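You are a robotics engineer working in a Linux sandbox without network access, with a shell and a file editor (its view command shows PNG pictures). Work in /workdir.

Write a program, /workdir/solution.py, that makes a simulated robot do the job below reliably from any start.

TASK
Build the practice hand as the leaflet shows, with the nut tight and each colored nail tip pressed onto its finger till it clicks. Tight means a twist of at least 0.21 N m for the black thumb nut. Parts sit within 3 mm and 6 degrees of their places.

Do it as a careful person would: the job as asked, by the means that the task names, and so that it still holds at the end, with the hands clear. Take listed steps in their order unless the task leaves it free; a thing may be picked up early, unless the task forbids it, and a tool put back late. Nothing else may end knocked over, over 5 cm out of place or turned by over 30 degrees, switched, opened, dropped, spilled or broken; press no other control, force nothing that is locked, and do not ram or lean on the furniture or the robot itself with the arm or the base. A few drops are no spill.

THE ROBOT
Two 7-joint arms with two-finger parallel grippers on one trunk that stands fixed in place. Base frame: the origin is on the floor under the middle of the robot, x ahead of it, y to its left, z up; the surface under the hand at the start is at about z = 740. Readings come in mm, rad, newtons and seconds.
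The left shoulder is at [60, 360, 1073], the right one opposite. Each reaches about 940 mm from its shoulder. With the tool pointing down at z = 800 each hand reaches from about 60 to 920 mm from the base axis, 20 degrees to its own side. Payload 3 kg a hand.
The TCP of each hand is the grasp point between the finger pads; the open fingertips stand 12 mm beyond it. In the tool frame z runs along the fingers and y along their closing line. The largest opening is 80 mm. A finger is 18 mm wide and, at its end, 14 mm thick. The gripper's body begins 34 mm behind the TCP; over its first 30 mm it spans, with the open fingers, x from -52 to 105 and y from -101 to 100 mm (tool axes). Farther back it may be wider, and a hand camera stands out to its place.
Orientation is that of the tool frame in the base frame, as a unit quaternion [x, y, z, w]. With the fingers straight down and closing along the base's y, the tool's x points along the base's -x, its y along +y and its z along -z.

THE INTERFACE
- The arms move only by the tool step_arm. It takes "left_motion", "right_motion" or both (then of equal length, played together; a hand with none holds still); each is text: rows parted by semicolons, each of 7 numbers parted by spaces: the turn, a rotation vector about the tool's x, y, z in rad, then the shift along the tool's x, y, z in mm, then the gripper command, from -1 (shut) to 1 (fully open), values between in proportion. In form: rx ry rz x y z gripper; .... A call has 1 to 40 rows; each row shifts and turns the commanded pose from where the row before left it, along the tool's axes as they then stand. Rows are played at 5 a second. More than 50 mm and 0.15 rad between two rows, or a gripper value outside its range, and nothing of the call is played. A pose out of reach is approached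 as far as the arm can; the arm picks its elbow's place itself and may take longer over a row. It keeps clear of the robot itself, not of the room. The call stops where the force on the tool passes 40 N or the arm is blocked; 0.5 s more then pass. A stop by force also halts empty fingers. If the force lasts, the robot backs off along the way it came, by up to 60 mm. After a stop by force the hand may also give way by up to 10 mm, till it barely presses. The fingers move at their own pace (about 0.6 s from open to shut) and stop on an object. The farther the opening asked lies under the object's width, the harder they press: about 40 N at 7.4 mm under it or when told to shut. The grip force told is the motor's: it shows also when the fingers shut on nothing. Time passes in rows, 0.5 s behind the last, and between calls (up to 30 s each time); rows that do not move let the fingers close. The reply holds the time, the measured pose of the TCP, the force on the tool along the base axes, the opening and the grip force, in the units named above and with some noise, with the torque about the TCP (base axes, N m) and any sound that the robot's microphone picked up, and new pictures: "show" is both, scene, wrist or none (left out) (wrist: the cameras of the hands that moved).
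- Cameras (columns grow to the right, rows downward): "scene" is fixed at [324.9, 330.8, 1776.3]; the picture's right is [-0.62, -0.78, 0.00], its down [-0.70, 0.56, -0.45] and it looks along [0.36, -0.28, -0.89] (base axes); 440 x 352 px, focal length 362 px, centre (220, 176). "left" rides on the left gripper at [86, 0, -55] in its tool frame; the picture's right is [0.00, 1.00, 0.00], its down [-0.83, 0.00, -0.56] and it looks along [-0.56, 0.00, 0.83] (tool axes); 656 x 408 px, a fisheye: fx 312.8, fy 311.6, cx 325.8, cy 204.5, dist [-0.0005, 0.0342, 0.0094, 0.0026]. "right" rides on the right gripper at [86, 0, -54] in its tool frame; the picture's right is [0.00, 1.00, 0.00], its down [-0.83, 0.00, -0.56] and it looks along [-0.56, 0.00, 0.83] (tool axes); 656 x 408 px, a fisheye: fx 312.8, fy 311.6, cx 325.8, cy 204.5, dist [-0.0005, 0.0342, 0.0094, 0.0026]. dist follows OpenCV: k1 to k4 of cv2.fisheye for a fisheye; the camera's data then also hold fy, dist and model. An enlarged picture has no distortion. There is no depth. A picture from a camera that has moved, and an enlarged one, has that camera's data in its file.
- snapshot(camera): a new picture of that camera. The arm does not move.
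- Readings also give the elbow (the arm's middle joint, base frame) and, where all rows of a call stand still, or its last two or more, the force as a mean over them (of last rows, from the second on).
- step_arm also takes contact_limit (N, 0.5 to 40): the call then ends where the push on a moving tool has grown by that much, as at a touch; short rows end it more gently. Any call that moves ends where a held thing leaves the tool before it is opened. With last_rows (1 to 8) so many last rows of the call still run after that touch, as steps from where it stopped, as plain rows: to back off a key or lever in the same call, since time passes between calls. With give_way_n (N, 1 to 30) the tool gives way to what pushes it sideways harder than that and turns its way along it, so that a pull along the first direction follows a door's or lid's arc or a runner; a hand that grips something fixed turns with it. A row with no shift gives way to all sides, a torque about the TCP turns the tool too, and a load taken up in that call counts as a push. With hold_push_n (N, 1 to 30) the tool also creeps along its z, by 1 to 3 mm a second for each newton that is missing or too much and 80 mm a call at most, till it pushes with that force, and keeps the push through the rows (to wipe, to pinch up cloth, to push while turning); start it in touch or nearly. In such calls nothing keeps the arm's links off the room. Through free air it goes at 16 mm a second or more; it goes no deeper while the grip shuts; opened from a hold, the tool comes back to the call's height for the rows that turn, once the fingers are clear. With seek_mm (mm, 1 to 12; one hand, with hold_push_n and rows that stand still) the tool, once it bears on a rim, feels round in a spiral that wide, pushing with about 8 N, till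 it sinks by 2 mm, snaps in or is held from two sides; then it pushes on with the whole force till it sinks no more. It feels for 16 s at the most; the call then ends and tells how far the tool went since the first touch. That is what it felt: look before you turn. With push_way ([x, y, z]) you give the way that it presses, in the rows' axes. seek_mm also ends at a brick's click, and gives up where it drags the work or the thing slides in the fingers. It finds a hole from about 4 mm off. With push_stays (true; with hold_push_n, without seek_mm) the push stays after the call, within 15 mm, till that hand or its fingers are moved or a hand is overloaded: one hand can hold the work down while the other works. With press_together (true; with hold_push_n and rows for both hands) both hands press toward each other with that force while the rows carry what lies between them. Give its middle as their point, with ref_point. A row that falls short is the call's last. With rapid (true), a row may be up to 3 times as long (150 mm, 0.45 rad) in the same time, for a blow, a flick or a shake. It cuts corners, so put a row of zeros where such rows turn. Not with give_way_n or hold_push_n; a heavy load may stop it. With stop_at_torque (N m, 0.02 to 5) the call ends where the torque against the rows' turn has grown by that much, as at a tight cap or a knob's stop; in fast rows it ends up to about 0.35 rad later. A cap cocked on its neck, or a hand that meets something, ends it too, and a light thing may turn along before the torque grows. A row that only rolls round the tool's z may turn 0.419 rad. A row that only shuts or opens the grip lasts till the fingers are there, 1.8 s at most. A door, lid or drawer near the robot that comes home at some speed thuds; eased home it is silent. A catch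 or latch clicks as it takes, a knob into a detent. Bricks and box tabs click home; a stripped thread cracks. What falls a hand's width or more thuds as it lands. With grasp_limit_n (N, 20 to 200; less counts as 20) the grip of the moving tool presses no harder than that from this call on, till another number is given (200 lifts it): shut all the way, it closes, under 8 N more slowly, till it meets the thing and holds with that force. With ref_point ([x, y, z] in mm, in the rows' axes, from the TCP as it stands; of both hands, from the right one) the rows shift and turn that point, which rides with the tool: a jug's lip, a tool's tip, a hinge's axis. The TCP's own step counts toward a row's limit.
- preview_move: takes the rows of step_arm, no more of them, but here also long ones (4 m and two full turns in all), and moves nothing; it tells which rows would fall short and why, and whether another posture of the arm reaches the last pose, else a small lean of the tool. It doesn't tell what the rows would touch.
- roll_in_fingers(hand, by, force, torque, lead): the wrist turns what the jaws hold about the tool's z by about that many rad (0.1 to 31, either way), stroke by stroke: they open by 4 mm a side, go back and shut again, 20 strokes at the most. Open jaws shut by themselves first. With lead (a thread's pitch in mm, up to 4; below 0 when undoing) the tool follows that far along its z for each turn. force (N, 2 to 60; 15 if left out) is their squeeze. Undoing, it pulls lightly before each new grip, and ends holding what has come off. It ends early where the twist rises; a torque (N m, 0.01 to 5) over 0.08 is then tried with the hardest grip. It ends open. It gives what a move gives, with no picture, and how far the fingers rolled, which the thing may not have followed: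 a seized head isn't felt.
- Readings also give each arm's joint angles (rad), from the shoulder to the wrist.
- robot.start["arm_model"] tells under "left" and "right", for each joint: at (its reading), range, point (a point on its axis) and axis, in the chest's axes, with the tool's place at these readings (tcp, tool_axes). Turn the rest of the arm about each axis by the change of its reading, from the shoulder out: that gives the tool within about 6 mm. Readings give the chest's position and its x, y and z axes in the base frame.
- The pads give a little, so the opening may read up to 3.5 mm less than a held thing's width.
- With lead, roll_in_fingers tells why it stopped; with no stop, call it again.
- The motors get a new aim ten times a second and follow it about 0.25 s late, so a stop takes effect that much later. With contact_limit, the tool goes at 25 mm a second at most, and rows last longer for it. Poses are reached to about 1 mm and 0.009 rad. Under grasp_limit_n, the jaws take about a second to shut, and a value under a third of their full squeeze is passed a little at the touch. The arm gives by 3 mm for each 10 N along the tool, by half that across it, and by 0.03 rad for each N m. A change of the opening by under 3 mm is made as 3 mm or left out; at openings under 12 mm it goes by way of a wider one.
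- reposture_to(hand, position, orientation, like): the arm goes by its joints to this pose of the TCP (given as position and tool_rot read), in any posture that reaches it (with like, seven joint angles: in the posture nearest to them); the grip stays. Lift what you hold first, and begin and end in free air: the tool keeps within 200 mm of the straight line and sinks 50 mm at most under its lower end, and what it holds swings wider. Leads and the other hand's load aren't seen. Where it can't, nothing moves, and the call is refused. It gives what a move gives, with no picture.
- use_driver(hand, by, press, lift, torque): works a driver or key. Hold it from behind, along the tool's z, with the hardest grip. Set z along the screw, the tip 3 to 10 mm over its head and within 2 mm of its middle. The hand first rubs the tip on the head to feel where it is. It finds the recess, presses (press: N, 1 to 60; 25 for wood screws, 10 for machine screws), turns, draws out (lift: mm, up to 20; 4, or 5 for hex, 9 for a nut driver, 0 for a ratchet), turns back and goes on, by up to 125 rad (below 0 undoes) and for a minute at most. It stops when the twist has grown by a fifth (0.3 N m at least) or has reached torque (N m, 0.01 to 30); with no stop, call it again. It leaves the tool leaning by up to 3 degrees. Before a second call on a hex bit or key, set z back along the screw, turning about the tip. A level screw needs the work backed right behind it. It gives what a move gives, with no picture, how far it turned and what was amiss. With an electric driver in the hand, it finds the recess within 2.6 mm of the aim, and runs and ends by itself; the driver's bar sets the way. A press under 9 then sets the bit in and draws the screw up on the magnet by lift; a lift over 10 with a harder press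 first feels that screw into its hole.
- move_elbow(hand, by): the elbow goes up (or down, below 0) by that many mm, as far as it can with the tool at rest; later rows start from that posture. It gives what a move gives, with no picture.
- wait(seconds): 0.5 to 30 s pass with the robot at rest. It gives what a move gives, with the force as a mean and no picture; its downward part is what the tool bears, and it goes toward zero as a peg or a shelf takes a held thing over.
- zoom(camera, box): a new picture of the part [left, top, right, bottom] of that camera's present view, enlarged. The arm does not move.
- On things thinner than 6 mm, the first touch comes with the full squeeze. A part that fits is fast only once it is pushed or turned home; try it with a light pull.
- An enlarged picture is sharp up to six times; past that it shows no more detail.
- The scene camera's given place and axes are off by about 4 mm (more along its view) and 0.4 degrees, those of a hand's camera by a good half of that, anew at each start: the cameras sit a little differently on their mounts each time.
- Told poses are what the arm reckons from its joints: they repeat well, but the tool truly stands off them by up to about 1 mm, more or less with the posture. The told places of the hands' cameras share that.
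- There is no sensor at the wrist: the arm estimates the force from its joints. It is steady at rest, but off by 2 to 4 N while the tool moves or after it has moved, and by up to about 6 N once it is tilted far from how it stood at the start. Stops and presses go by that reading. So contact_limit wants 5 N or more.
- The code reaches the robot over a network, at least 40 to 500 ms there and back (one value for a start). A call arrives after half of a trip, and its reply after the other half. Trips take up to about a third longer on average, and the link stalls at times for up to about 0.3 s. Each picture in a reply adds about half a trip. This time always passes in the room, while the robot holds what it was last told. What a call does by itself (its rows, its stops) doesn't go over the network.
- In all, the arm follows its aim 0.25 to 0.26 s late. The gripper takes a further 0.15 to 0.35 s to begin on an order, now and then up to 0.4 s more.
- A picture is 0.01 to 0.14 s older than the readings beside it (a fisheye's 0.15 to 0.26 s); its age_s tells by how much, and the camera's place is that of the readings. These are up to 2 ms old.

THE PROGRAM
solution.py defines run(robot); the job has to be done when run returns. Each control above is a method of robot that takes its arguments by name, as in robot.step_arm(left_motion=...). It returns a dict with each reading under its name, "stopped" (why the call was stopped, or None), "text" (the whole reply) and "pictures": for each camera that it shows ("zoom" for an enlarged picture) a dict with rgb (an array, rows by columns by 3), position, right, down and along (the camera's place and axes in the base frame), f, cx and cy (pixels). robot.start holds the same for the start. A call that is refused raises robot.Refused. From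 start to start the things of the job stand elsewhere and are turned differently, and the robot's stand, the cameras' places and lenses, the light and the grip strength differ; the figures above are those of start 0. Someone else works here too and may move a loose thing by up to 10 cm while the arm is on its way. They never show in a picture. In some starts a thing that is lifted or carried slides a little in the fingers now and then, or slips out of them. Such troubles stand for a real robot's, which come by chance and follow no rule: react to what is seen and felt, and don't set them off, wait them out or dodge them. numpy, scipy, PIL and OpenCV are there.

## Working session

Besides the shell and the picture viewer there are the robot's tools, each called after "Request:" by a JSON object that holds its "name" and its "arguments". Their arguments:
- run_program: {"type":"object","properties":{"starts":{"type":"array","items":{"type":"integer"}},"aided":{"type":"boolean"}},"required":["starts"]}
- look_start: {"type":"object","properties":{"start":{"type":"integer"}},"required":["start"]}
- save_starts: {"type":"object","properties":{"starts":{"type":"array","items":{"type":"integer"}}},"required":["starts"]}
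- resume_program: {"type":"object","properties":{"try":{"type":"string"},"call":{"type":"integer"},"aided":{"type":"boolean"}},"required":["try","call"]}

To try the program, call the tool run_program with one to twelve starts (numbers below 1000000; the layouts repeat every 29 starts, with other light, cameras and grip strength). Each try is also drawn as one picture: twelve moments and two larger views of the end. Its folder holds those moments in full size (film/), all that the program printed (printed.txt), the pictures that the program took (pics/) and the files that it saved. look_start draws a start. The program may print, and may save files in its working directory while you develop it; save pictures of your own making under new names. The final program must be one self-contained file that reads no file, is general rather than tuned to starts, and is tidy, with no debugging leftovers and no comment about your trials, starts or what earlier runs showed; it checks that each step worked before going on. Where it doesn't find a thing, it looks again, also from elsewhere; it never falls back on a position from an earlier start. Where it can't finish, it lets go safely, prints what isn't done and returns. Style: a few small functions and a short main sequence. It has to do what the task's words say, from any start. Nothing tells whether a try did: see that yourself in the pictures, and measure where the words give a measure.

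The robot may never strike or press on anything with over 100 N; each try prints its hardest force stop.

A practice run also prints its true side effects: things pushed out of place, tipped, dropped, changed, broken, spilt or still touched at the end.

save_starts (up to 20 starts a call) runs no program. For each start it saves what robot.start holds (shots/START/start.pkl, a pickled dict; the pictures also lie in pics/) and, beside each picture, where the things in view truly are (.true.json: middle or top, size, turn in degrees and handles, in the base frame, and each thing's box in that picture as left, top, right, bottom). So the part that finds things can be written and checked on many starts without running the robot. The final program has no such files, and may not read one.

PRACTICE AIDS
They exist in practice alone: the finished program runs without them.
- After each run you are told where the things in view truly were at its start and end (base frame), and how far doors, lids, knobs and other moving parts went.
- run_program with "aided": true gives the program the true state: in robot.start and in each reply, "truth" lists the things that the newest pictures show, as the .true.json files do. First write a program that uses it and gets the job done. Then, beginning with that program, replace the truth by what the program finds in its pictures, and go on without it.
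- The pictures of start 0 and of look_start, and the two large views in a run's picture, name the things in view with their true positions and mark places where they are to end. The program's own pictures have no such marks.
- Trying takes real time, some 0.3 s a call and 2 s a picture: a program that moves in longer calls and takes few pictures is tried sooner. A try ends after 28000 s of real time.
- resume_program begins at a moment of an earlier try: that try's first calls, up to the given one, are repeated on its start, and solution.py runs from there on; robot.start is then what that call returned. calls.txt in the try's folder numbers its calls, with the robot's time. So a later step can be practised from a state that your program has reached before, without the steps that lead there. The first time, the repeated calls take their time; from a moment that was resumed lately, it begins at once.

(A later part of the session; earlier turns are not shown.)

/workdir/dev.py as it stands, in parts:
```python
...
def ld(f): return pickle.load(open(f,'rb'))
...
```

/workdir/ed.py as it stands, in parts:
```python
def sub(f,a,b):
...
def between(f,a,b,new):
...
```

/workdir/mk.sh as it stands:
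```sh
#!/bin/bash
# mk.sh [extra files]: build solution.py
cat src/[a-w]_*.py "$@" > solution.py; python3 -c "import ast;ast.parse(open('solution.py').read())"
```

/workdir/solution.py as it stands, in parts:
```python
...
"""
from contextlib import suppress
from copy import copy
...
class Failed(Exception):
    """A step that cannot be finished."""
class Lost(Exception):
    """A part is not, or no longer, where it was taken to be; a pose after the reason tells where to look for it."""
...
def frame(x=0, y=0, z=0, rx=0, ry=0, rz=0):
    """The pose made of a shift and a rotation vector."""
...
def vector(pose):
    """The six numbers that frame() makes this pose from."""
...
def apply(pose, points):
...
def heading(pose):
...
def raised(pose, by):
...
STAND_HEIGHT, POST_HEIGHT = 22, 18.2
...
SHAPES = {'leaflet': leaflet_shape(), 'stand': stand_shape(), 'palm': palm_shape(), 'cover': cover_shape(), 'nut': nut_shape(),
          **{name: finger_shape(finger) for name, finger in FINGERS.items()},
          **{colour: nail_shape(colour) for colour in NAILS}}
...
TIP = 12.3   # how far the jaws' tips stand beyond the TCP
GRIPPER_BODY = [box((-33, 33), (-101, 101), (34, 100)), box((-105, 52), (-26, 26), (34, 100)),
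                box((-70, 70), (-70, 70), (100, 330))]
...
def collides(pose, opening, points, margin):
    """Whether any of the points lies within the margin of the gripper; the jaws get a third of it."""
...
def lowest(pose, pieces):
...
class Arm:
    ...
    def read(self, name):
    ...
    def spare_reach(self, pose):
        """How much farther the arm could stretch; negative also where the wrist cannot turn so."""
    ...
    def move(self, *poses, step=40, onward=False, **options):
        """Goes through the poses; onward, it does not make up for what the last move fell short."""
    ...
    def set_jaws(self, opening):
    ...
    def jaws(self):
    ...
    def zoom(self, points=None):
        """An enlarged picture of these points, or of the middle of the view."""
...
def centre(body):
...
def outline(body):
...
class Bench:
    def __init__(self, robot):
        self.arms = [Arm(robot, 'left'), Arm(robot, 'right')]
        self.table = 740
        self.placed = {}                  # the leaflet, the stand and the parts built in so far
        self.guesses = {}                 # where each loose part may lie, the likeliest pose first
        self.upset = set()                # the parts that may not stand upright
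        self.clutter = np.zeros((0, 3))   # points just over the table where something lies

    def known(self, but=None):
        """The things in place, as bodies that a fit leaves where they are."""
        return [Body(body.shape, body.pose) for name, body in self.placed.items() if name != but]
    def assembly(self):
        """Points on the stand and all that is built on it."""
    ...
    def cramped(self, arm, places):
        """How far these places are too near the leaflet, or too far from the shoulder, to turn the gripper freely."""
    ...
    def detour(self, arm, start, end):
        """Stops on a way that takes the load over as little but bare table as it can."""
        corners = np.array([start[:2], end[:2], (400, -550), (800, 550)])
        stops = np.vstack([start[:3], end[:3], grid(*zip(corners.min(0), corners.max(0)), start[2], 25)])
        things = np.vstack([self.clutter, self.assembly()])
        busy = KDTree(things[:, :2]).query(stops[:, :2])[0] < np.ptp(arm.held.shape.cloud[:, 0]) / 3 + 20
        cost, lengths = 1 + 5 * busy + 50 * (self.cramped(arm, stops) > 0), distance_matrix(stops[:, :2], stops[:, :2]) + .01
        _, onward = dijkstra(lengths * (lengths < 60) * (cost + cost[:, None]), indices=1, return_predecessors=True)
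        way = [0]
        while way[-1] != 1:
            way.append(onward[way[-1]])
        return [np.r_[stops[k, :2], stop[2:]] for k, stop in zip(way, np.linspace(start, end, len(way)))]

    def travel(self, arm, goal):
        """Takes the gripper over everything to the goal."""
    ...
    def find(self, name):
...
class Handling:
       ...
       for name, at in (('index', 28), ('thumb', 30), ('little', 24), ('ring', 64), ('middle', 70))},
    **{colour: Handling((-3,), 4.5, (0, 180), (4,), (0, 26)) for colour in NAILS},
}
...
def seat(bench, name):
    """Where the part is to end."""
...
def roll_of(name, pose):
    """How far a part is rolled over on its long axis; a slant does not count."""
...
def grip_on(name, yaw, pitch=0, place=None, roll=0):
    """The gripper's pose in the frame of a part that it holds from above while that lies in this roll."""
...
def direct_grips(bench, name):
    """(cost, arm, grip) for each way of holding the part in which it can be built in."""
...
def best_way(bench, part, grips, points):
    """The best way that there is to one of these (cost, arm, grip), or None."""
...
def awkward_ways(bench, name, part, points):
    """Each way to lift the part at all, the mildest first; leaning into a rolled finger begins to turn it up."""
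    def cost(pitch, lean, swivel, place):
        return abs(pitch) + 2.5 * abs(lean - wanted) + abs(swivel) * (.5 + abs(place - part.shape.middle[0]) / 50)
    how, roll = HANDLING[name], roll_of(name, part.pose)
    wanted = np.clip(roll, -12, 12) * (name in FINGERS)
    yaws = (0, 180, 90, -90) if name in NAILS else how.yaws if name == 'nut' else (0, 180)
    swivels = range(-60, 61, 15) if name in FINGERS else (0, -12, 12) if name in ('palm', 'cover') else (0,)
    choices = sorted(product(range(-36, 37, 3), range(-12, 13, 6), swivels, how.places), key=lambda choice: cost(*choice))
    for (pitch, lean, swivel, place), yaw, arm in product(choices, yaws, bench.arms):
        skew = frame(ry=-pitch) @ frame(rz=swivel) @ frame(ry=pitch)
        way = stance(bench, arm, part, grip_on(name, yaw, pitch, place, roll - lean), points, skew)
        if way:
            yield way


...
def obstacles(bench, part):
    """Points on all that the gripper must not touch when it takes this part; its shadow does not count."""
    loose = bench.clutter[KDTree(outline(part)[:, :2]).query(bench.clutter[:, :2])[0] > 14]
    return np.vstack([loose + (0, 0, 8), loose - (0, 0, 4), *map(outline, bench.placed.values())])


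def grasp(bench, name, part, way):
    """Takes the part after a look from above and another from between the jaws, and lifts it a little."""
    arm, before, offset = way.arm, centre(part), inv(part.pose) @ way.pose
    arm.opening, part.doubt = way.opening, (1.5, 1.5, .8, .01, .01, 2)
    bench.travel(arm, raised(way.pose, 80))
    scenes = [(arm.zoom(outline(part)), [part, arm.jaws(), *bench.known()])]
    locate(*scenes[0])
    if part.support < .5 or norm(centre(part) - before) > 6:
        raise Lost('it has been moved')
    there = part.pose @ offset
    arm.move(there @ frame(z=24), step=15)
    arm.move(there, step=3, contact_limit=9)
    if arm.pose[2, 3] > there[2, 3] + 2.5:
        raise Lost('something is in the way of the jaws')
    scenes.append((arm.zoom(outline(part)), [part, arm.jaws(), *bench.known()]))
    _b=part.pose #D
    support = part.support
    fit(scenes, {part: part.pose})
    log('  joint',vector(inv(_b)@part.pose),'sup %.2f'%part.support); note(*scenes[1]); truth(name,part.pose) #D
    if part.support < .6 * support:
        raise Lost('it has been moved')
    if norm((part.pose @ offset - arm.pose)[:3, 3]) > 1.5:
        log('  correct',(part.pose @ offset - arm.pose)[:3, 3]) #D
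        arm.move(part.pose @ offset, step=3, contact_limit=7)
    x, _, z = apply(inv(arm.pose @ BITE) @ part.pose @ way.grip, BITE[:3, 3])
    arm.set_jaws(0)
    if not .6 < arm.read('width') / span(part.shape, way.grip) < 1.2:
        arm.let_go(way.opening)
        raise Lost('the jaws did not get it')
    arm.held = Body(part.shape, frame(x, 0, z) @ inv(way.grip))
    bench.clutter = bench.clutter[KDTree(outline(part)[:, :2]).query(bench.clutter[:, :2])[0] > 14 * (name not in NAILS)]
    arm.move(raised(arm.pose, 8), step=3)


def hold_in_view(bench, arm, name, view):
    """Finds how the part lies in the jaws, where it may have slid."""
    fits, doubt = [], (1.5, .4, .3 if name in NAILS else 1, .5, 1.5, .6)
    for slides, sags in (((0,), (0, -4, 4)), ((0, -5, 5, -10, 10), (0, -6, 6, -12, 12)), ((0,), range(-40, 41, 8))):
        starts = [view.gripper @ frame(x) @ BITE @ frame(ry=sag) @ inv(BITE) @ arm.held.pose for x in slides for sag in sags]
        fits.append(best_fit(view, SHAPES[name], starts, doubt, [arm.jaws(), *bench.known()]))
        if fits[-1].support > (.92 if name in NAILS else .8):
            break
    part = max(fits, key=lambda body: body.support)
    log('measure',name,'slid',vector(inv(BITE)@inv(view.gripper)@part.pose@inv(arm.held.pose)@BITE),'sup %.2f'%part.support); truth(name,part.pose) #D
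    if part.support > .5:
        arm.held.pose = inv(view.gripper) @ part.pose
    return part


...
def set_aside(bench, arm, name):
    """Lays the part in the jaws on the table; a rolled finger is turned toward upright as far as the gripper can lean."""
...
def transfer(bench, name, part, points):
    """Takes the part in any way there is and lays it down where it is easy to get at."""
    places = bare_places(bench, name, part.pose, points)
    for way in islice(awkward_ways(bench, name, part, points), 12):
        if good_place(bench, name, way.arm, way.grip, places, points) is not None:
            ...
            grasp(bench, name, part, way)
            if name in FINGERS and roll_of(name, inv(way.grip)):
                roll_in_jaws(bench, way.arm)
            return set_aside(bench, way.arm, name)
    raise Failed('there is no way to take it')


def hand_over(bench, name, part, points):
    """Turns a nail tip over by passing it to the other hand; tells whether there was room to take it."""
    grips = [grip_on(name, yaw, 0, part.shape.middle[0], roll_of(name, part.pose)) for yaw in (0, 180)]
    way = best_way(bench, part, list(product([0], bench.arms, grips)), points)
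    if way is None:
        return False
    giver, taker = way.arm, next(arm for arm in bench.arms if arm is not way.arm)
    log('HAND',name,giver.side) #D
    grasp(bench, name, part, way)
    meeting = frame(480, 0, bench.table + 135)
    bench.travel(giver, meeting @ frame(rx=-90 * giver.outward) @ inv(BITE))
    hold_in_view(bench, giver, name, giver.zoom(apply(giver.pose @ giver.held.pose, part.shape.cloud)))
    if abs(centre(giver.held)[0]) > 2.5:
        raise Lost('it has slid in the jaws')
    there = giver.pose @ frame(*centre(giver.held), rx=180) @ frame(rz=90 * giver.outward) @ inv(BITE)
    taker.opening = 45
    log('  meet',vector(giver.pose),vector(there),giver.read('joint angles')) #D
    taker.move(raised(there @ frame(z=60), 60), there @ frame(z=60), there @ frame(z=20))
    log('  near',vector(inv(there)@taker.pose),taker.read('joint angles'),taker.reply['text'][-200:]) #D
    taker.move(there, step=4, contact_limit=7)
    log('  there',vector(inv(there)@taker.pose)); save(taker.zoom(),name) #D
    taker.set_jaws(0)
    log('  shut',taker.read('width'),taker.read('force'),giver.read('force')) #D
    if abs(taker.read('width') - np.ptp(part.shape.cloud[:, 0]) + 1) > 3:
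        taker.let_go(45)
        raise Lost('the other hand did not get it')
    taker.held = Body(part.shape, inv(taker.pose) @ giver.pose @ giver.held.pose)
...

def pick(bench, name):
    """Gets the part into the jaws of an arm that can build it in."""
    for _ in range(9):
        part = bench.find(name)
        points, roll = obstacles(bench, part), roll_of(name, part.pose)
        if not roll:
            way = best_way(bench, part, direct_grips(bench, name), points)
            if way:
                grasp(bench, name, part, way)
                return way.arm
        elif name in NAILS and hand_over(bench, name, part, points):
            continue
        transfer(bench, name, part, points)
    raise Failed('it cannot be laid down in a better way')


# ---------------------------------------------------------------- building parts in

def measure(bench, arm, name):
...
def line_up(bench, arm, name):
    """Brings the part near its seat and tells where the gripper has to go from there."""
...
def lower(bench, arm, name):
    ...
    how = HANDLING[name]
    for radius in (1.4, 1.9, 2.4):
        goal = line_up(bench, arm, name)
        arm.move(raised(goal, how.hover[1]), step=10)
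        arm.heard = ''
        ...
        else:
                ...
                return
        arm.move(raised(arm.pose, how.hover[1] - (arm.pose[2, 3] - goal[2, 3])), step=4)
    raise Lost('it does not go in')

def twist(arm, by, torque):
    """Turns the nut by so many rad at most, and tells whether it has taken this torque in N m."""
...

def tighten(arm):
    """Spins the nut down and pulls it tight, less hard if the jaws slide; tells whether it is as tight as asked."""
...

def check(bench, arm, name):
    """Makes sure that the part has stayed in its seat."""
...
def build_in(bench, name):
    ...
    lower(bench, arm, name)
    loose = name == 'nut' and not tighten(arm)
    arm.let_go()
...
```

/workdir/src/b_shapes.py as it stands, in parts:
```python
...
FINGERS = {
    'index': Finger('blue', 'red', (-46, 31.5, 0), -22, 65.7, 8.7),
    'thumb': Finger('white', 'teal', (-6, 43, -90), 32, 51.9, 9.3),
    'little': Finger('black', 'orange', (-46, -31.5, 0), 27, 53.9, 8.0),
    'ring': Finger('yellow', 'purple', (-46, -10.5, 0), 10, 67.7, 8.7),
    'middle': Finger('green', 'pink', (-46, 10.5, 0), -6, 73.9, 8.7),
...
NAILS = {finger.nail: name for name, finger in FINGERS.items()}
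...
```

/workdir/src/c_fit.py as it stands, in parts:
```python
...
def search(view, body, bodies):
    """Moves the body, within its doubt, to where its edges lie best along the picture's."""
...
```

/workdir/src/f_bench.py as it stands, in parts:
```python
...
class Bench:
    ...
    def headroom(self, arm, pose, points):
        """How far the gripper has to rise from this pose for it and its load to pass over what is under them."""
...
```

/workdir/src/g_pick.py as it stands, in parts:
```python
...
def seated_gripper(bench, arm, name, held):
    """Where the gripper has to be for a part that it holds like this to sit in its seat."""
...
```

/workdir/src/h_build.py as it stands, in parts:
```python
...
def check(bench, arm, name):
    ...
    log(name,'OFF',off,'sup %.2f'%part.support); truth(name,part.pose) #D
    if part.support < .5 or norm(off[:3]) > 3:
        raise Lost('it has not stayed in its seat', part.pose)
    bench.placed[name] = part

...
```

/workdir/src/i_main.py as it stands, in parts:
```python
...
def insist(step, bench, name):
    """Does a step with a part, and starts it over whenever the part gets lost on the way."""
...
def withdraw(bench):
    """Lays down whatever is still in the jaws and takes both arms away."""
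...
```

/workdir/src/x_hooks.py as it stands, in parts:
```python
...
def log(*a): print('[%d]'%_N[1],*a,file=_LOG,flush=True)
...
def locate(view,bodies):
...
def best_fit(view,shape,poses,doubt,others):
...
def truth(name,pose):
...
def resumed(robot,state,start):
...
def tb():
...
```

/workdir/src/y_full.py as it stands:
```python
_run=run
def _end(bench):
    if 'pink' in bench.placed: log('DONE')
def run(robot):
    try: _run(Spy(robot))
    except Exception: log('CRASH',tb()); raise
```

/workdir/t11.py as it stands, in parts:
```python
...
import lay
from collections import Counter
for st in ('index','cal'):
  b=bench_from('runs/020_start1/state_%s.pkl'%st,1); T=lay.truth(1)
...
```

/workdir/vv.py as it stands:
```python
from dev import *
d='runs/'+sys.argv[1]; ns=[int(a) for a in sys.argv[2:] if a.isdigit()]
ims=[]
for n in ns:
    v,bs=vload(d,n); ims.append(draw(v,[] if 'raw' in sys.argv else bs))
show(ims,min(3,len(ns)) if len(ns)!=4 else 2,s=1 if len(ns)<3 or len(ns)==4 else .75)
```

```bash
cd /workdir; cat > t15.py <<'E'
from dev import *
R=ld('t14.pkl')
for kind in (NAILS,FINGERS,('palm','cover'),('nut',)):
    r=[x for x in R if x[2] in kind and norm(x[4][0][1])<10]
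    e=np.array([[y[1] for y in x[4]] for x in r]); print(list(kind)[0],len(r)); print(np.c_[e.mean(0),abs(e-e.mean(0)).max(0)])
    if kind is NAILS:
        for c in NAILS:
            k=[x[2]==c for x in r]; print(c,e[k].mean(0).ravel())
        for x in r:
            if norm(x[4][1][1]-x[4][2][1])>.8: print(x[:3],' | '.join('%.2f %s'%q for q in x[4]))
E
python3 t15.py
```

```text
red 100
[[-0.68 -0.16  0.18  2.29  2.18  2.49]
 [-0.87 -0.16  0.39  2.62  2.05  1.28]
 [-0.71 -0.19  0.21  2.11  1.98  1.55]]
red [-0.58 -0.14  0.18 -0.71 -0.11  0.36 -0.53 -0.13  0.23]
teal [-0.61 -0.12 -0.08 -0.84 -0.02  0.27 -0.77 -0.06  0.19]
orange [-0.74 -0.35  0.36 -0.98 -0.36  0.5  -0.75 -0.33  0.26]
purple [-0.74  0.04 -0.07 -1.08 -0.06  0.32 -0.81 -0.05  0.14]
pink [-0.71 -0.19  0.32 -0.8  -0.19  0.45 -0.69 -0.26  0.22]
('026_start17', 100, 'orange') 0.83 [-0.3  -0.02 -0.58] | 0.95 [-1.16 -0.24  0.01] | 0.86 [-0.31 -0.05 -0.58]
('026_start17', 110, 'purple') 0.81 [-0.78 -0.27  0.14] | 0.79 [-1.62 -0.34  0.16] | 0.73 [-0.32 -0.21 -0.59]
('026_start17', 117, 'purple') 0.94 [-0.65 -0.14 -0.22] | 0.92 [-1.32 -0.22  0.37] | 0.94 [-0.65 -0.14 -0.22]
('026_start17', 134, 'pink') 0.88 [-0.43 -0.91  0.4 ] | 0.87 [-0.86 -1.47  0.95] | 0.88 [-0.43 -0.91  0.4 ]
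('026_start17', 138, 'pink') 0.89 [ 0.07 -1.26  0.25] | 0.86 [-0.36 -1.95  0.92] | 0.89 [ 0.06 -1.27  0.26]
('026_start17', 142, 'pink') 0.81 [-0.88 -0.86  0.17] | 0.82 [-1.47 -1.57  0.63] | 0.82 [-0.94 -0.94  0.27]
('026_start17', 154, 'pink') 0.83 [-0.17 -1.07  0.25] | 1.00 [ 0.57 -1.41  0.83] | 0.85 [-0.17 -1.07  0.24]
('028_start11', 104, 'pink') 0.72 [-0.48 -1.09  1.15] | 0.99 [-0.73 -0.7   1.04] | 0.88 [-0.02 -0.96  0.47]
('028_start13', 60, 'red') 0.73 [-0.79 -1.56 -0.04] | 0.93 [-1.09 -1.18 -0.36] | 0.84 [-0.3  -1.59 -0.78]
('028_start15', 80, 'red') 0.95 [-0.27 -0.57 -0.19] | 0.98 [-1.   -0.63  0.36] | 0.95 [-0.27 -0.57 -0.18]
('028_start16', 92, 'red') 1.00 [-0.63 -0.05  0.37] | 0.84 [ 0.33 -0.09 -0.47] | 1.00 [-0.63 -0.05  0.37]
('028_start16', 98, 'teal') 0.97 [-0.52  0.34 -0.3 ] | 0.99 [-1.17  0.35  0.19] | 0.98 [-0.53  0.35 -0.3 ]
('028_start16', 152, 'pink') 0.56 [-0.65  0.6   0.81] | 1.00 [-0.63  0.81 -0.09] | 0.92 [-0.67 -0.32 -0.8 ]
('028_start16', 160, 'pink') 0.60 [-0.43  0.72  0.59] | 1.00 [-0.28  0.9   0.01] | 0.99 [-0.5   0.09 -0.5 ]
('028_start17', 83, 'orange') 0.86 [-0.21  0.   -0.41] | 0.94 [-1.16 -0.14  0.27] | 0.87 [-0.22 -0.   -0.4 ]
('028_start18', 70, 'red') 0.94 [-0.89  0.54 -0.06] | 0.98 [-1.58  0.27  0.34] | 0.94 [-0.89  0.54 -0.06]
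('028_start19', 56, 'red') 0.93 [-0.24  0.2  -0.09] | 0.99 [-1.12  0.51  0.55] | 0.92 [-0.24  0.2  -0.1 ]
('028_start2', 90, 'purple') 0.93 [-0.45 -0.38 -0.4 ] | 0.99 [-1.3  -0.46  0.19] | 0.94 [-0.5  -0.41 -0.39]
index 112
[[-0.12  0.11  0.32  1.9   2.29  1.74]
 [-0.09  0.1   0.24  2.21  2.32  1.73]
 [-0.12  0.1   0.29  1.98  2.28  1.83]]
palm 41
[[ 0.14 -0.15  0.06  1.04  1.24  1.54]
 [ 0.16 -0.17  0.07  0.93  1.24  1.16]
 [ 0.17 -0.17  0.12  1.01  1.23  1.22]]
nut 18
[[-0.06 -0.24  0.49  1.5   1.06  1.53]
 [-0.06 -0.32  0.46  0.64  1.37  1.6 ]
 [ 0.03 -0.35  0.45  1.57  1.17  1.57]]
```

```bash
cd /workdir; grep -A14 "LOST palm something" runs/028_start1/log.txt | cut -c1-200; grep -n -A12 "^\[45[0-3]\]" runs/028_start1/texts.txt | grep -i "left_width\|left_pos\|left_fin\|left_force\|^[0-9]*.\[" | cut -c1-200; python3 vv.py 028_start1 115 116
```

```text
[57] LOST palm something is in the way of the jaws
[63]   best v18 palm of 1 at [483.33  99.85 740.5    0.31  -0.06  97.04] sup 0.98
[63]   best v18 palm of 1 at [483.33  99.85 740.5    0.31  -0.05  97.04] sup 0.98
[65]   fit v19 palm moved [-1.47  0.58  0.14 -0.1   0.16 -0.05] at [482.93  98.31 740.63   0.1   -0.02  96.99] sup 0.99
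[65]   gap -4.6 [ 0.05 -0.08 -0.05]
[65] EXAMINE palm [483.23 100.01 741.1    0.     0.    97.04] sup 0.98 0.99
[65]    TRUTH palm mine-true [-0.26  0.98  0.6 ] yaw 0.0 tilt 0 true [483.0, 103.0, 749.0] 7.0 [740.0, 758.0]
[65] TRANSFER palm right roll 0 grip [33.  0. 17.  0.  0.  0.] there [ 0.  0.  0.  0.  0. -0.] open 62
[68]   fit v20 palm moved [-1.75 -0.36 -0.92 -0.   -0.   -0.35] at [483.8   98.32 740.17   0.    -0.    96.69] sup 0.93
[70]     step_arm right {'contact_limit': 9} t 144.8 [479.9, 131.3, 757.2] F [0.2, -1.6, 3.1] w 62.0 STOP None {}
[71]   joint [ 0.09  0.07 -0.01  0.    0.    0.02] sup 0.94
[71]    TRUTH palm mine-true [ 0.26 -0.63 -0.33] yaw -0.3 tilt 0 true [483.0, 103.0, 749.0] 7.0 [740.0, 758.0]
[73] ASIDE palm [499.78  97.92 741.1    0.     0.   120.  ] roll 0 drop 0.0
[75]     step_arm right {'contact_limit': 6} t 151.9 [483.9, 126.5, 770.0] F [1.0, 0.5, 1.7] w 31.6 STOP stopped in row 4 (right hand): the held thing left the tool; the commanded pose is now the meas
[75] LOST palm it slipped out of the jaws
6805:[450] zoom {'camera': 'left', 'box': '[271.8364002574277, 237.91982067554528, 371.8364002574277, 3'} 
6807:[451] step_arm {'left_motion': '0.00000 0.00000 0.00000 0.00000 0.00000 0.00000 -1.00000'} 
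6809-left_position: [818.0, 113.2, 778.5]
6811-left_force: [-0.6, -0.7, 3.5]
6814-left_width: 0.0
6815-left_finger_force: 17.1
6830:[452] step_arm {'left_motion': '0.00000 0.00000 0.00000 0.00000 0.00000 0.00000 -0.25750'} 
6832-left_position: [817.9, 113.2, 778.6]
6834-left_force: [-0.3, -1.0, -1.6]
6837-left_width: 30.0
6838-left_finger_force: 0.0
6853:[453] step_arm {'left_motion': '0.00000 -0.00000 0.00000 -0.00000 0.00000 -5.71429 -0.25750;'} 
6855-left_position: [813.4, 114.4, 814.2]
6857-left_force: [0.0, -0.6, -1.4]
6859-left_width: 30.0
6860-left_finger_force: 0.0
```

View /workdir/v/m.png

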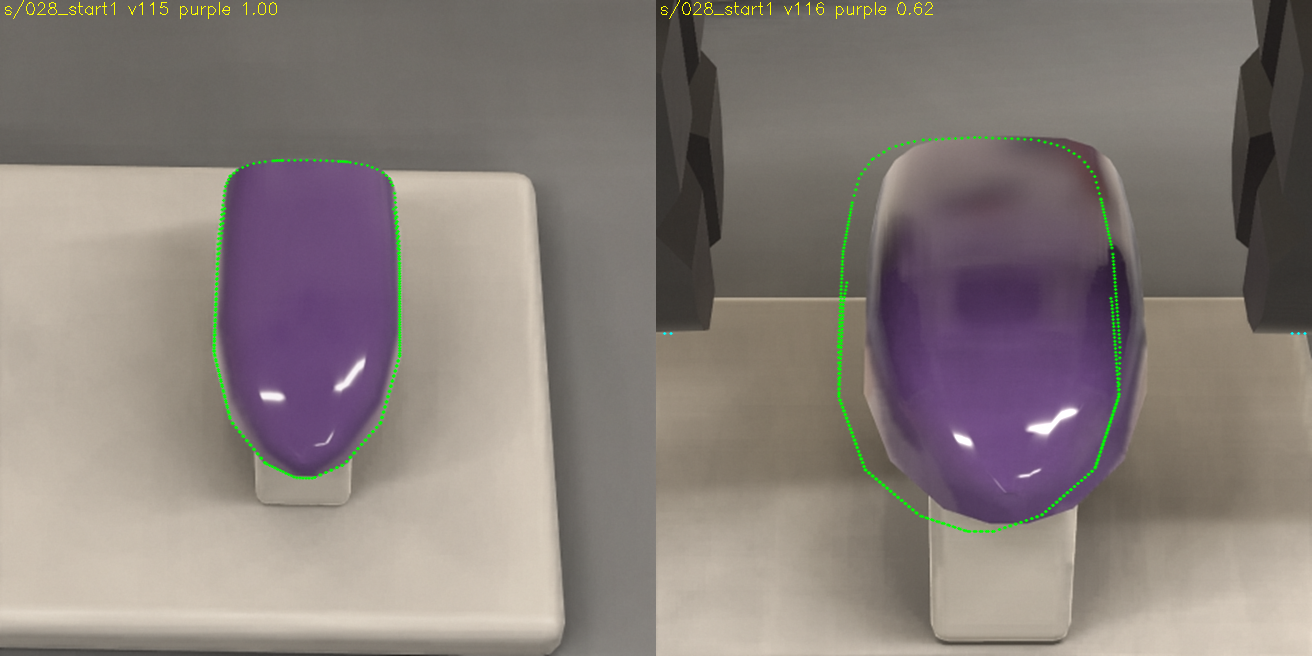

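```bash
cd /workdir; cat ed.py; cat > e1.py <<'E'
from ed import *
# close view only
between(G,"    scenes = [(arm.zoom(outline(part))","    if part.support < .5 or norm","""    locate(arm.zoom(outline(part)), [part, arm.jaws(), *bench.known()])
""")
between(G,"    scenes.append((arm.zoom","    x, _, z = apply","""    locate(arm.zoom(outline(part)), [part, arm.jaws(), *bench.known()])
    truth(name,part.pose) #D
    if part.support < .35:
        raise Lost('it has been moved')
    if norm((part.pose @ offset - arm.pose)[:3, 3] * (1, 1, 2)) > 1.5:
        log('  correct',(part.pose @ offset - arm.pose)[:3, 3]) #D
        arm.move(part.pose @ offset, step=3, contact_limit=7)
""")
sub(G,"Handling((-3,), 4.5,","Handling((-3,), 5.5,")
sub(G,"loose + (0, 0, 8)","loose + (0, 0, 6)")
sub(G,"    yaws = (0, 180, 90, -90) if name in NAILS else how.yaws if name == 'nut' else (0, 180)\n",
      "    yaws, pitches = how.yaws if name == 'nut' else (0, 180), range(-15, 16, 3) if name in NAILS else range(-36, 37, 3)\n")
sub(G,"product(range(-36, 37, 3), range(-12, 13, 6), swivels, how.places)","product(pitches, (0,) if name in NAILS else range(-12, 13, 6), swivels, how.places)")
sub(G,"""        fits.append(best_fit(view, SHAPES[name], starts, doubt, [arm.jaws(), *bench.known()]))
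        if fits[-1].support > (.92 if name in NAILS else .8):
            break
    part = max(fits, key=lambda body: body.support)
""","""        rival = best_fit(view, SHAPES[name], starts, doubt, [arm.jaws(), *bench.known()])
        part = rival if part is None or rival.support > part.support + .03 else part
        if part.support > (.92 if name in NAILS else .8):
            break
""")
sub(G,"    fits, doubt = [], (1.5, .4,","    part, doubt = None, (1.5, .4,")
sub(G,'''    """Takes the part in any way there is and lays it down where it is easy to get at."""''','''    """Takes the part in any way there is and lays it down where it is easy to get at; tells whether there was a way."""''')
sub(G,"""            return set_aside(bench, way.arm, name)
    raise Failed('there is no way to take it')
""","""            set_aside(bench, way.arm, name)
            return True
    return False


def drag_out(bench, name, part, points):
    \"\"\"Presses the shut jaws on a part that they cannot get round, and draws it away from what is in their way.\"\"\"
    cloud, walls = outline(part), KDTree(points[points[:, 2] > outline(part)[:, 2].min() + 3])
    top = frame(*centre(part)[:2], cloud[norm((cloud - centre(part))[:, :2], axis=1) < 6, 2].max())
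    ways = [[frame(*apply(frame(rz=turn), (far, 0, 0))) for far in (5, 20, 40)] for turn in range(0, 360, 15)]
    way = min(ways, key=lambda way: sum(np.mean(1 / (1 + walls.query(apply(shift, cloud))[0])) for shift in way))
    for pitch, yaw, arm in product(range(0, 37, 6), sorted(range(-165, 181, 15), key=abs), bench.arms):
        for side in (1, -1):
            pose = top @ frame(rz=yaw) @ frame(ry=side * pitch) @ frame(-side * 7, 0, TIP)
            if lowest(pose, GRIPPER_BODY) > bench.table + 9 and all(
                    arm.spare_reach(shift @ pose) > 0 and not collides(shift @ pose, 0, points, 5) for shift in (np.eye(4), *way)):
                log('DRAG',name,arm.side,'pitch',side*pitch,'side',side,'yaw',yaw,'way',way[-1][:3,3],'top',top[:3,3]) #D
                arm.opening = 0
                bench.travel(arm, raised(pose, 14))
                arm.move(raised(pose, -4), step=2, contact_limit=6)
                log('  touch',(arm.pose-pose)[:3,3]) #D
                pressed = raised(arm.pose, -2)
                arm.move(pressed, way[-1] @ pressed, step=3)
                log('  dragged',(arm.pose-pose)[:3,3],arm.read('force')) #D
                arm.move(raised(arm.pose, 30), step=6)
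                bench.guesses[name].insert(0, way[-1] @ part.pose)
                bench.upset.add(name)
                return
    raise Failed('there is no way to get at it')
""")
between(G,"def pick(","    raise Failed('it cannot be laid","""def pick(bench, name):
    \"\"\"Gets the part into the jaws of an arm that can build it in.\"\"\"
    for _ in range(12):
        part = bench.find(name)
        points, roll = obstacles(bench, part), roll_of(name, part.pose)
        on_post = name in NAILS and not roll and abs(part.pose[2, 3] - bench.table - POST_HEIGHT) < 2.5
        if bench.fumbles < 2 or on_post:
            way = not roll and best_way(bench, part, direct_grips(bench, name), points)
            if way:
                grasp(bench, name, part, way)
                return way.arm
            if roll and name in NAILS and hand_over(bench, name, part, points) or transfer(bench, name, part, points):
                continue
        if on_post:
            break
        bench.fumbles = 0
        drag_out(bench, name, part, points)
""")
sub(G,"raise Failed('it cannot be laid down in a better way')","raise Failed('there is no way to take it')")
sub(G,"    there = part.pose @ offset\n    arm.move(there @ frame(z=24)","    there = part.pose @ offset\n    bench.fumbles += 1\n    arm.move(there @ frame(z=24)")
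sub(G,"    arm.move(raised(arm.pose, 8), step=3)\n","    arm.move(raised(arm.pose, 8), step=3)\n    bench.fumbles = 0\n")
sub(F,"""# points just over the table where something lies
""","""# points just over the table where something lies
        self.fumbles = 0                  # how many grasps in a row have come to nothing
        self.misses = Counter()           # how often each part has not gone in
""")
sub(A,"from contextlib","from collections import Counter\nfrom contextlib")
sub(F,"""        cost, lengths = 1 + 5 * busy + 50 * (self.cramped(arm, stops) > 0), distance_matrix(stops[:, :2], stops[:, :2]) + .01
""","""        close = KDTree(self.assembly()[:, :2]).query(stops[:, :2])[0] < 80
        cost = 1 + 2 * close + 8 * busy + 80 * (self.cramped(arm, stops) > 0)
        lengths = distance_matrix(stops[:, :2], stops[:, :2]) + .01
""")
sub(H,"""    for radius in (1.4, 1.9, 2.4):
        goal = line_up(bench, arm, name)
""","""    for _ in range(1 if name in NAILS else 3):
        goal, radius = line_up(bench, arm, name), (1.4, 1.9, 2.4)[bench.misses[name] % 3]
""")
sub(H,"        arm.move(raised(arm.pose, how.hover[1] - (arm","        bench.misses[name] += 1\n        arm.move(raised(arm.pose, how.hover[1] - (arm")
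between(H,"def tighten(","def check(",'''def square_up(bench, arm):
    """Sets the jaws upright round the nut if they lean or have wandered off the stud."""
    x, y, z = (seat(bench, 'nut') @ grip_on('nut', 0))[:3, 3]
    upright = frame(x, y, np.clip(arm.pose[2, 3], z, z + 8), rz=heading(arm.pose))
    log('square',vector(inv(upright)@arm.pose)) #D
    if norm(vector(inv(upright) @ arm.pose)) > 3.5:
        arm.set_jaws(50)
        arm.move(upright, step=3, contact_limit=9)


def tighten(bench, arm):
    """Spins the nut down and pulls it tight, less hard if the jaws slide; tells whether it is as tight as asked."""
    arm.held = None
    for _ in range(7):
        square_up(bench, arm)
        if twist(arm, 25, .15) and any(twist(arm, 1, torque) for torque in (.3, .27, .24)):
            return True
    return False


''')
sub(H,"not tighten(arm)","not tighten(bench, arm)")
E
python3 e1.py; ./mk.sh src/x_hooks.py src/y_full.py; python3 -m pyflakes solution.py
```

```text
def sub(f,a,b):
    s=open(f).read(); assert s.count(a)==1,(f,a,s.count(a)); open(f,'w').write(s.replace(a,b))
def between(f,a,b,new):
    s=open(f).read(); i=s.index(a); j=s.index(b,i); open(f,'w').write(s[:i]+new+s[j:])
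A,B,C,D,E,F,G,H=['src/%s.py'%n for n in 'a_base b_shapes c_fit d_spot e_arm f_bench g_pick h_build'.split()]
python3.13: No module named pyflakes
```

```bash
cd /workdir; grep -h " OFF " runs/02[68]_*/log.txt | python3 -c "
import sys,re,numpy as np,collections
np.set_printoptions(precision=2,suppress=True,linewidth=200)
D=collections.defaultdict(list)
for l in sys.stdin:
    m=re.search(r'(\w+) OFF \[(.*?)\] sup (.*)',l); D[m[1]].append([*map(float,m[2].split()),float(m[3])])
for k,v in D.items():
    v=np.array(v); print(k.ljust(7),len(v),'min',v.min(0),'max',v.max(0))
"
```

```text
palm    23 min [-0.55 -0.63  0.18 -0.09 -0.25 -1.03  0.9 ] max [0.42 0.47 0.51 0.2  0.16 0.31 1.  ]
index   23 min [-0.66 -0.28 -0.7  -0.17 -0.72 -1.22  0.83] max [0.97 0.62 0.87 0.76 0.15 0.52 0.99]
thumb   23 min [-1.11 -0.27 -0.69 -0.56 -0.3  -0.72  0.65] max [0.61 0.68 0.23 0.13 0.36 1.22 1.  ]
little  23 min [-0.2  -0.67 -0.41 -0.7  -1.2  -1.82  0.86] max [1.31 0.08 1.41 0.07 0.15 0.93 0.99]
ring    23 min [-0.71 -0.57 -0.57 -0.16 -0.06 -1.27  0.89] max [0.72 0.39 0.09 0.31 0.61 1.94 0.97]
middle  23 min [-0.27 -0.14 -0.2  -0.35 -0.95 -1.28  0.75] max [0.73 1.19 1.01 0.49 0.1  0.91 0.99]
cover   23 min [-0.98 -0.68  0.23 -0.18 -1.77 -0.6   0.72] max [ 0.78  0.65  0.65  0.35 -0.62  0.34  0.94]
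nut     22 min [-0.63 -0.43 -0.9  -0.79 -0.44 -1.67  0.73] max [ 0.4   0.56 -0.04  0.66  0.59  2.13  0.88]
red     22 min [-0.35 -0.91 -0.11 -0.29  0.69 -1.18  0.97] max [0.84 0.5  1.04 0.29 1.69 0.59 1.  ]
teal    22 min [-1.17 -0.24 -0.07 -0.42  0.55 -3.21  0.85] max [0.7  1.56 0.77 0.64 1.5  2.42 0.98]
orange  22 min [-0.4  -1.33 -0.35 -0.29 -0.48 -0.81  1.  ] max [ 0.96 -0.    0.76  0.39  1.74  0.86  1.  ]
purple  22 min [-0.49 -1.61 -0.08 -0.37 -2.52 -1.54  0.96] max [1.2  0.77 0.61 0.53 0.87 0.17 1.  ]
pink    19 min [-0.04 -1.07  0.09 -0.41  0.49 -0.9   0.98] max [1.05 1.03 1.62 0.22 1.33 0.72 1.  ]
```

```bash
cd /workdir; cat > e1.py <<'E'
from ed import *
sub(H,"""    if part.support < .5 or norm(off[:3]) > 3:
        raise Lost('it has not stayed in its seat', part.pose)
""","""    if part.support < .5 or norm(off[:3]) > 3 or off[2] > 2.2:
        raise Failed('it is not down on the cover') if name == 'nut' else Lost('it has not stayed in its seat', part.pose)
""")
E
python3 e1.py; ls shots; grep STATE runs/028_start19/log.txt; sed -n 190,200p runs/028_start19/calls.txt | cut -c1-150; cat src/y_exp.py; grep "STATE nut" runs/028_start{2,0,6,11,18}/log.txt
```

```text
0
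1
10
11
12
13
14
15
16
17
18
19
2
3
4
5
6
7
8
9
[13] STATE cal
[37] STATE palm
[59] STATE index
[80] STATE thumb
[101] STATE little
[122] STATE ring
[144] STATE middle
[170] STATE cover
[195] STATE nut
[218] STATE red
[241] STATE teal
[263] STATE orange
[285] STATE purple
[308] STATE pink
190 575.2 s roll_in_fingers
191 588.7 s roll_in_fingers
192 590.1 s step_arm
193 592.3 s step_arm
194 593.8 s step_arm
195 593.9 s zoom
196 600.4 s step_arm
197 600.5 s snapshot
198 600.8 s zoom
199 605.1 s step_arm
200 605.2 s zoom
def run(robot):
    r=Spy(robot); side='left'
    def yaw():
        r.snapshot(camera=side); t=_TR.get('black thumb nut'); return t and (t['yaw'],t['centre'])
    log('before',yaw())
    for tq in (.1,.15,.21,.25,.3,.35,.4,.5,.6,.8,1.,1.5):
        o=r.roll_in_fingers(hand=side,by=4,force=15,torque=tq,lead=1.25)
        log('TQ',tq,o.get('fingers rolled'),o['stopped'],o.get('heard'),yaw())
runs/028_start2/log.txt:[259] STATE nut
runs/028_start0/log.txt:[260] STATE nut
runs/028_start6/log.txt:[256] STATE nut
runs/028_start11/log.txt:[223] STATE nut
runs/028_start18/log.txt:[241] STATE nut
```

```bash
cd /workdir; cat > src/y_fault.py <<'E'
# dev only: lets parts fall on purpose, to practise the recovery
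_line_up=line_up; _DROPS={}; _RNG=[None]
def _spot(rng,lo,hi):
    side=rng.choice(4,p=[.4,.35,.2,.05]); d=rng.uniform(lo,hi)
    return [(rng.uniform(-140,60),112+d),(-134-d,rng.uniform(-90,118)),(rng.uniform(-140,0),-84-d),(62+d,rng.uniform(0,112))][side]
def line_up(bench,arm,name):
    if _RNG[0] is None: _RNG[0]=np.random.default_rng(SEED+int(abs(arm.robot.start['left_position'][0])*10))
    rng=_RNG[0]
    if _DROPS.get(name,0)>0:
        _DROPS[name]-=1
        x,y=_spot(rng,*RANGE); goal=seated_gripper(bench,arm,name,arm.held.pose)
        at=frame(*apply(bench.placed['stand'].pose,(x,y,0)),rz=heading(goal)+rng.uniform(-35,35))
        at[:3,3]-=apply(at@frame(*centre(arm.held)),(0,0,0))*(1,1,0)-at[:3,3]*(1,1,0); at[2,3]=bench.table+30
        at=raised(at,bench.headroom(arm,at,bench.assembly()))
        if arm.spare_reach(at)>0 and bench.cramped(arm,at[None,:3,3])[0]<0:
            bench.travel(arm,at); log('INJECT',name,'at %.0f %.0f'%(x,y),'z %.0f'%at[2,3]); 
            arm.opening=60; arm.move(frame(*rng.uniform(-25,25,2))@at,step=8)
    return _line_up(bench,arm,name)
E
cat > src/y_exp.py <<'E'
SEED=1; RANGE=(5,30); _DROPS.update({n:1 for n in NAILS})
def run(robot):
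    spy,bench=resumed(robot,'028_start19/state_nut.pkl',19)
    for name in NAILS:
        try: insist(build_in,bench,name)
        except Failed: log('EXC',tb())
    withdraw(bench)
E
./mk.sh src/x_hooks.py src/y_fault.py src/y_exp.py
```

```text
(no output)
```

Request:
{"name": "resume_program", "arguments": {"try": "028_start19", "call": 195, "aided": true}}

```text
start 19: the program ran to its end; ended at 1145 s after 269 calls; force stops 0; side effects: whand nail middle is still touched; picture: runs/029_start19/film.png
truly, at the start (base frame, mm): practice hand palm middle [471.0, 89.0, 749.0], turned -131.0 degrees; practice hand cover middle [794.0, 457.0, 746.0], turned 167.0 degrees; practice thumb middle [792.0, -291.0, 749.0], turned -28.0 degrees; practice index finger middle [724.0, -475.0, 749.0], turned -128.0 degrees; practice middle finger middle [461.0, -392.0, 749.0], turned 14.0 degrees; practice ring finger middle [632.0, -192.0, 749.0], turned 134.0 degrees; practice little finger middle [621.0, -290.0, 749.0], turned -149.0 degrees; black thumb nut middle [605.0, 301.0, 748.0], turned 112.0 degrees; teal nail tip middle [761.0, 160.0, 762.0], turned -94.0 degrees; red nail tip middle [769.0, 295.0, 762.0], turned -94.0 degrees; pink nail tip middle [764.0, 205.0, 762.0], turned -94.0 degrees; purple nail tip middle [758.0, 115.0, 762.0], turned -94.0 degrees; orange nail tip middle [766.0, 250.0, 762.0], turned -94.0 degrees; leaflet middle [942.0, -114.0, 873.0], turned -87.0 degrees; nail tip holder middle [765.0, 205.0, 751.0], turned -94.0 degrees
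truly, at the end (base frame, mm): practice hand palm middle [694.0, -40.0, 771.0], turned -89.0 degrees; practice hand cover middle [695.0, -41.0, 786.0], turned -90.0 degrees; practice thumb middle [672.0, 17.0, 775.0], turned -149.0 degrees; practice index finger middle [622.0, 2.0, 775.0], turned -112.0 degrees; practice middle finger middle [615.0, -27.0, 775.0], turned -95.0 degrees; practice ring finger middle [619.0, -58.0, 775.0], turned -79.0 degrees; practice little finger middle [630.0, -84.0, 775.0], turned -63.0 degrees; black thumb nut middle [691.0, -40.0, 801.0], turned 47.0 degrees; teal nail tip middle [656.0, 49.0, 782.0], turned -148.0 degrees; red nail tip middle [581.0, 16.0, 782.0], turned -112.0 degrees; pink nail tip middle [457.0, -419.0, 1079.0], turned 89.0 degrees; purple nail tip middle [575.0, -65.0, 782.0], turned -78.0 degrees; orange nail tip middle [595.0, -98.0, 782.0], turned -63.0 degrees
red: it slipped out of the jaws; looking for it again
teal: it slipped out of the jaws; looking for it again
orange: it slipped out of the jaws; looking for it again
orange: it does not go in; looking for it again
purple: it slipped out of the jaws; looking for it again
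pink: it slipped out of the jaws; looking for it again
```

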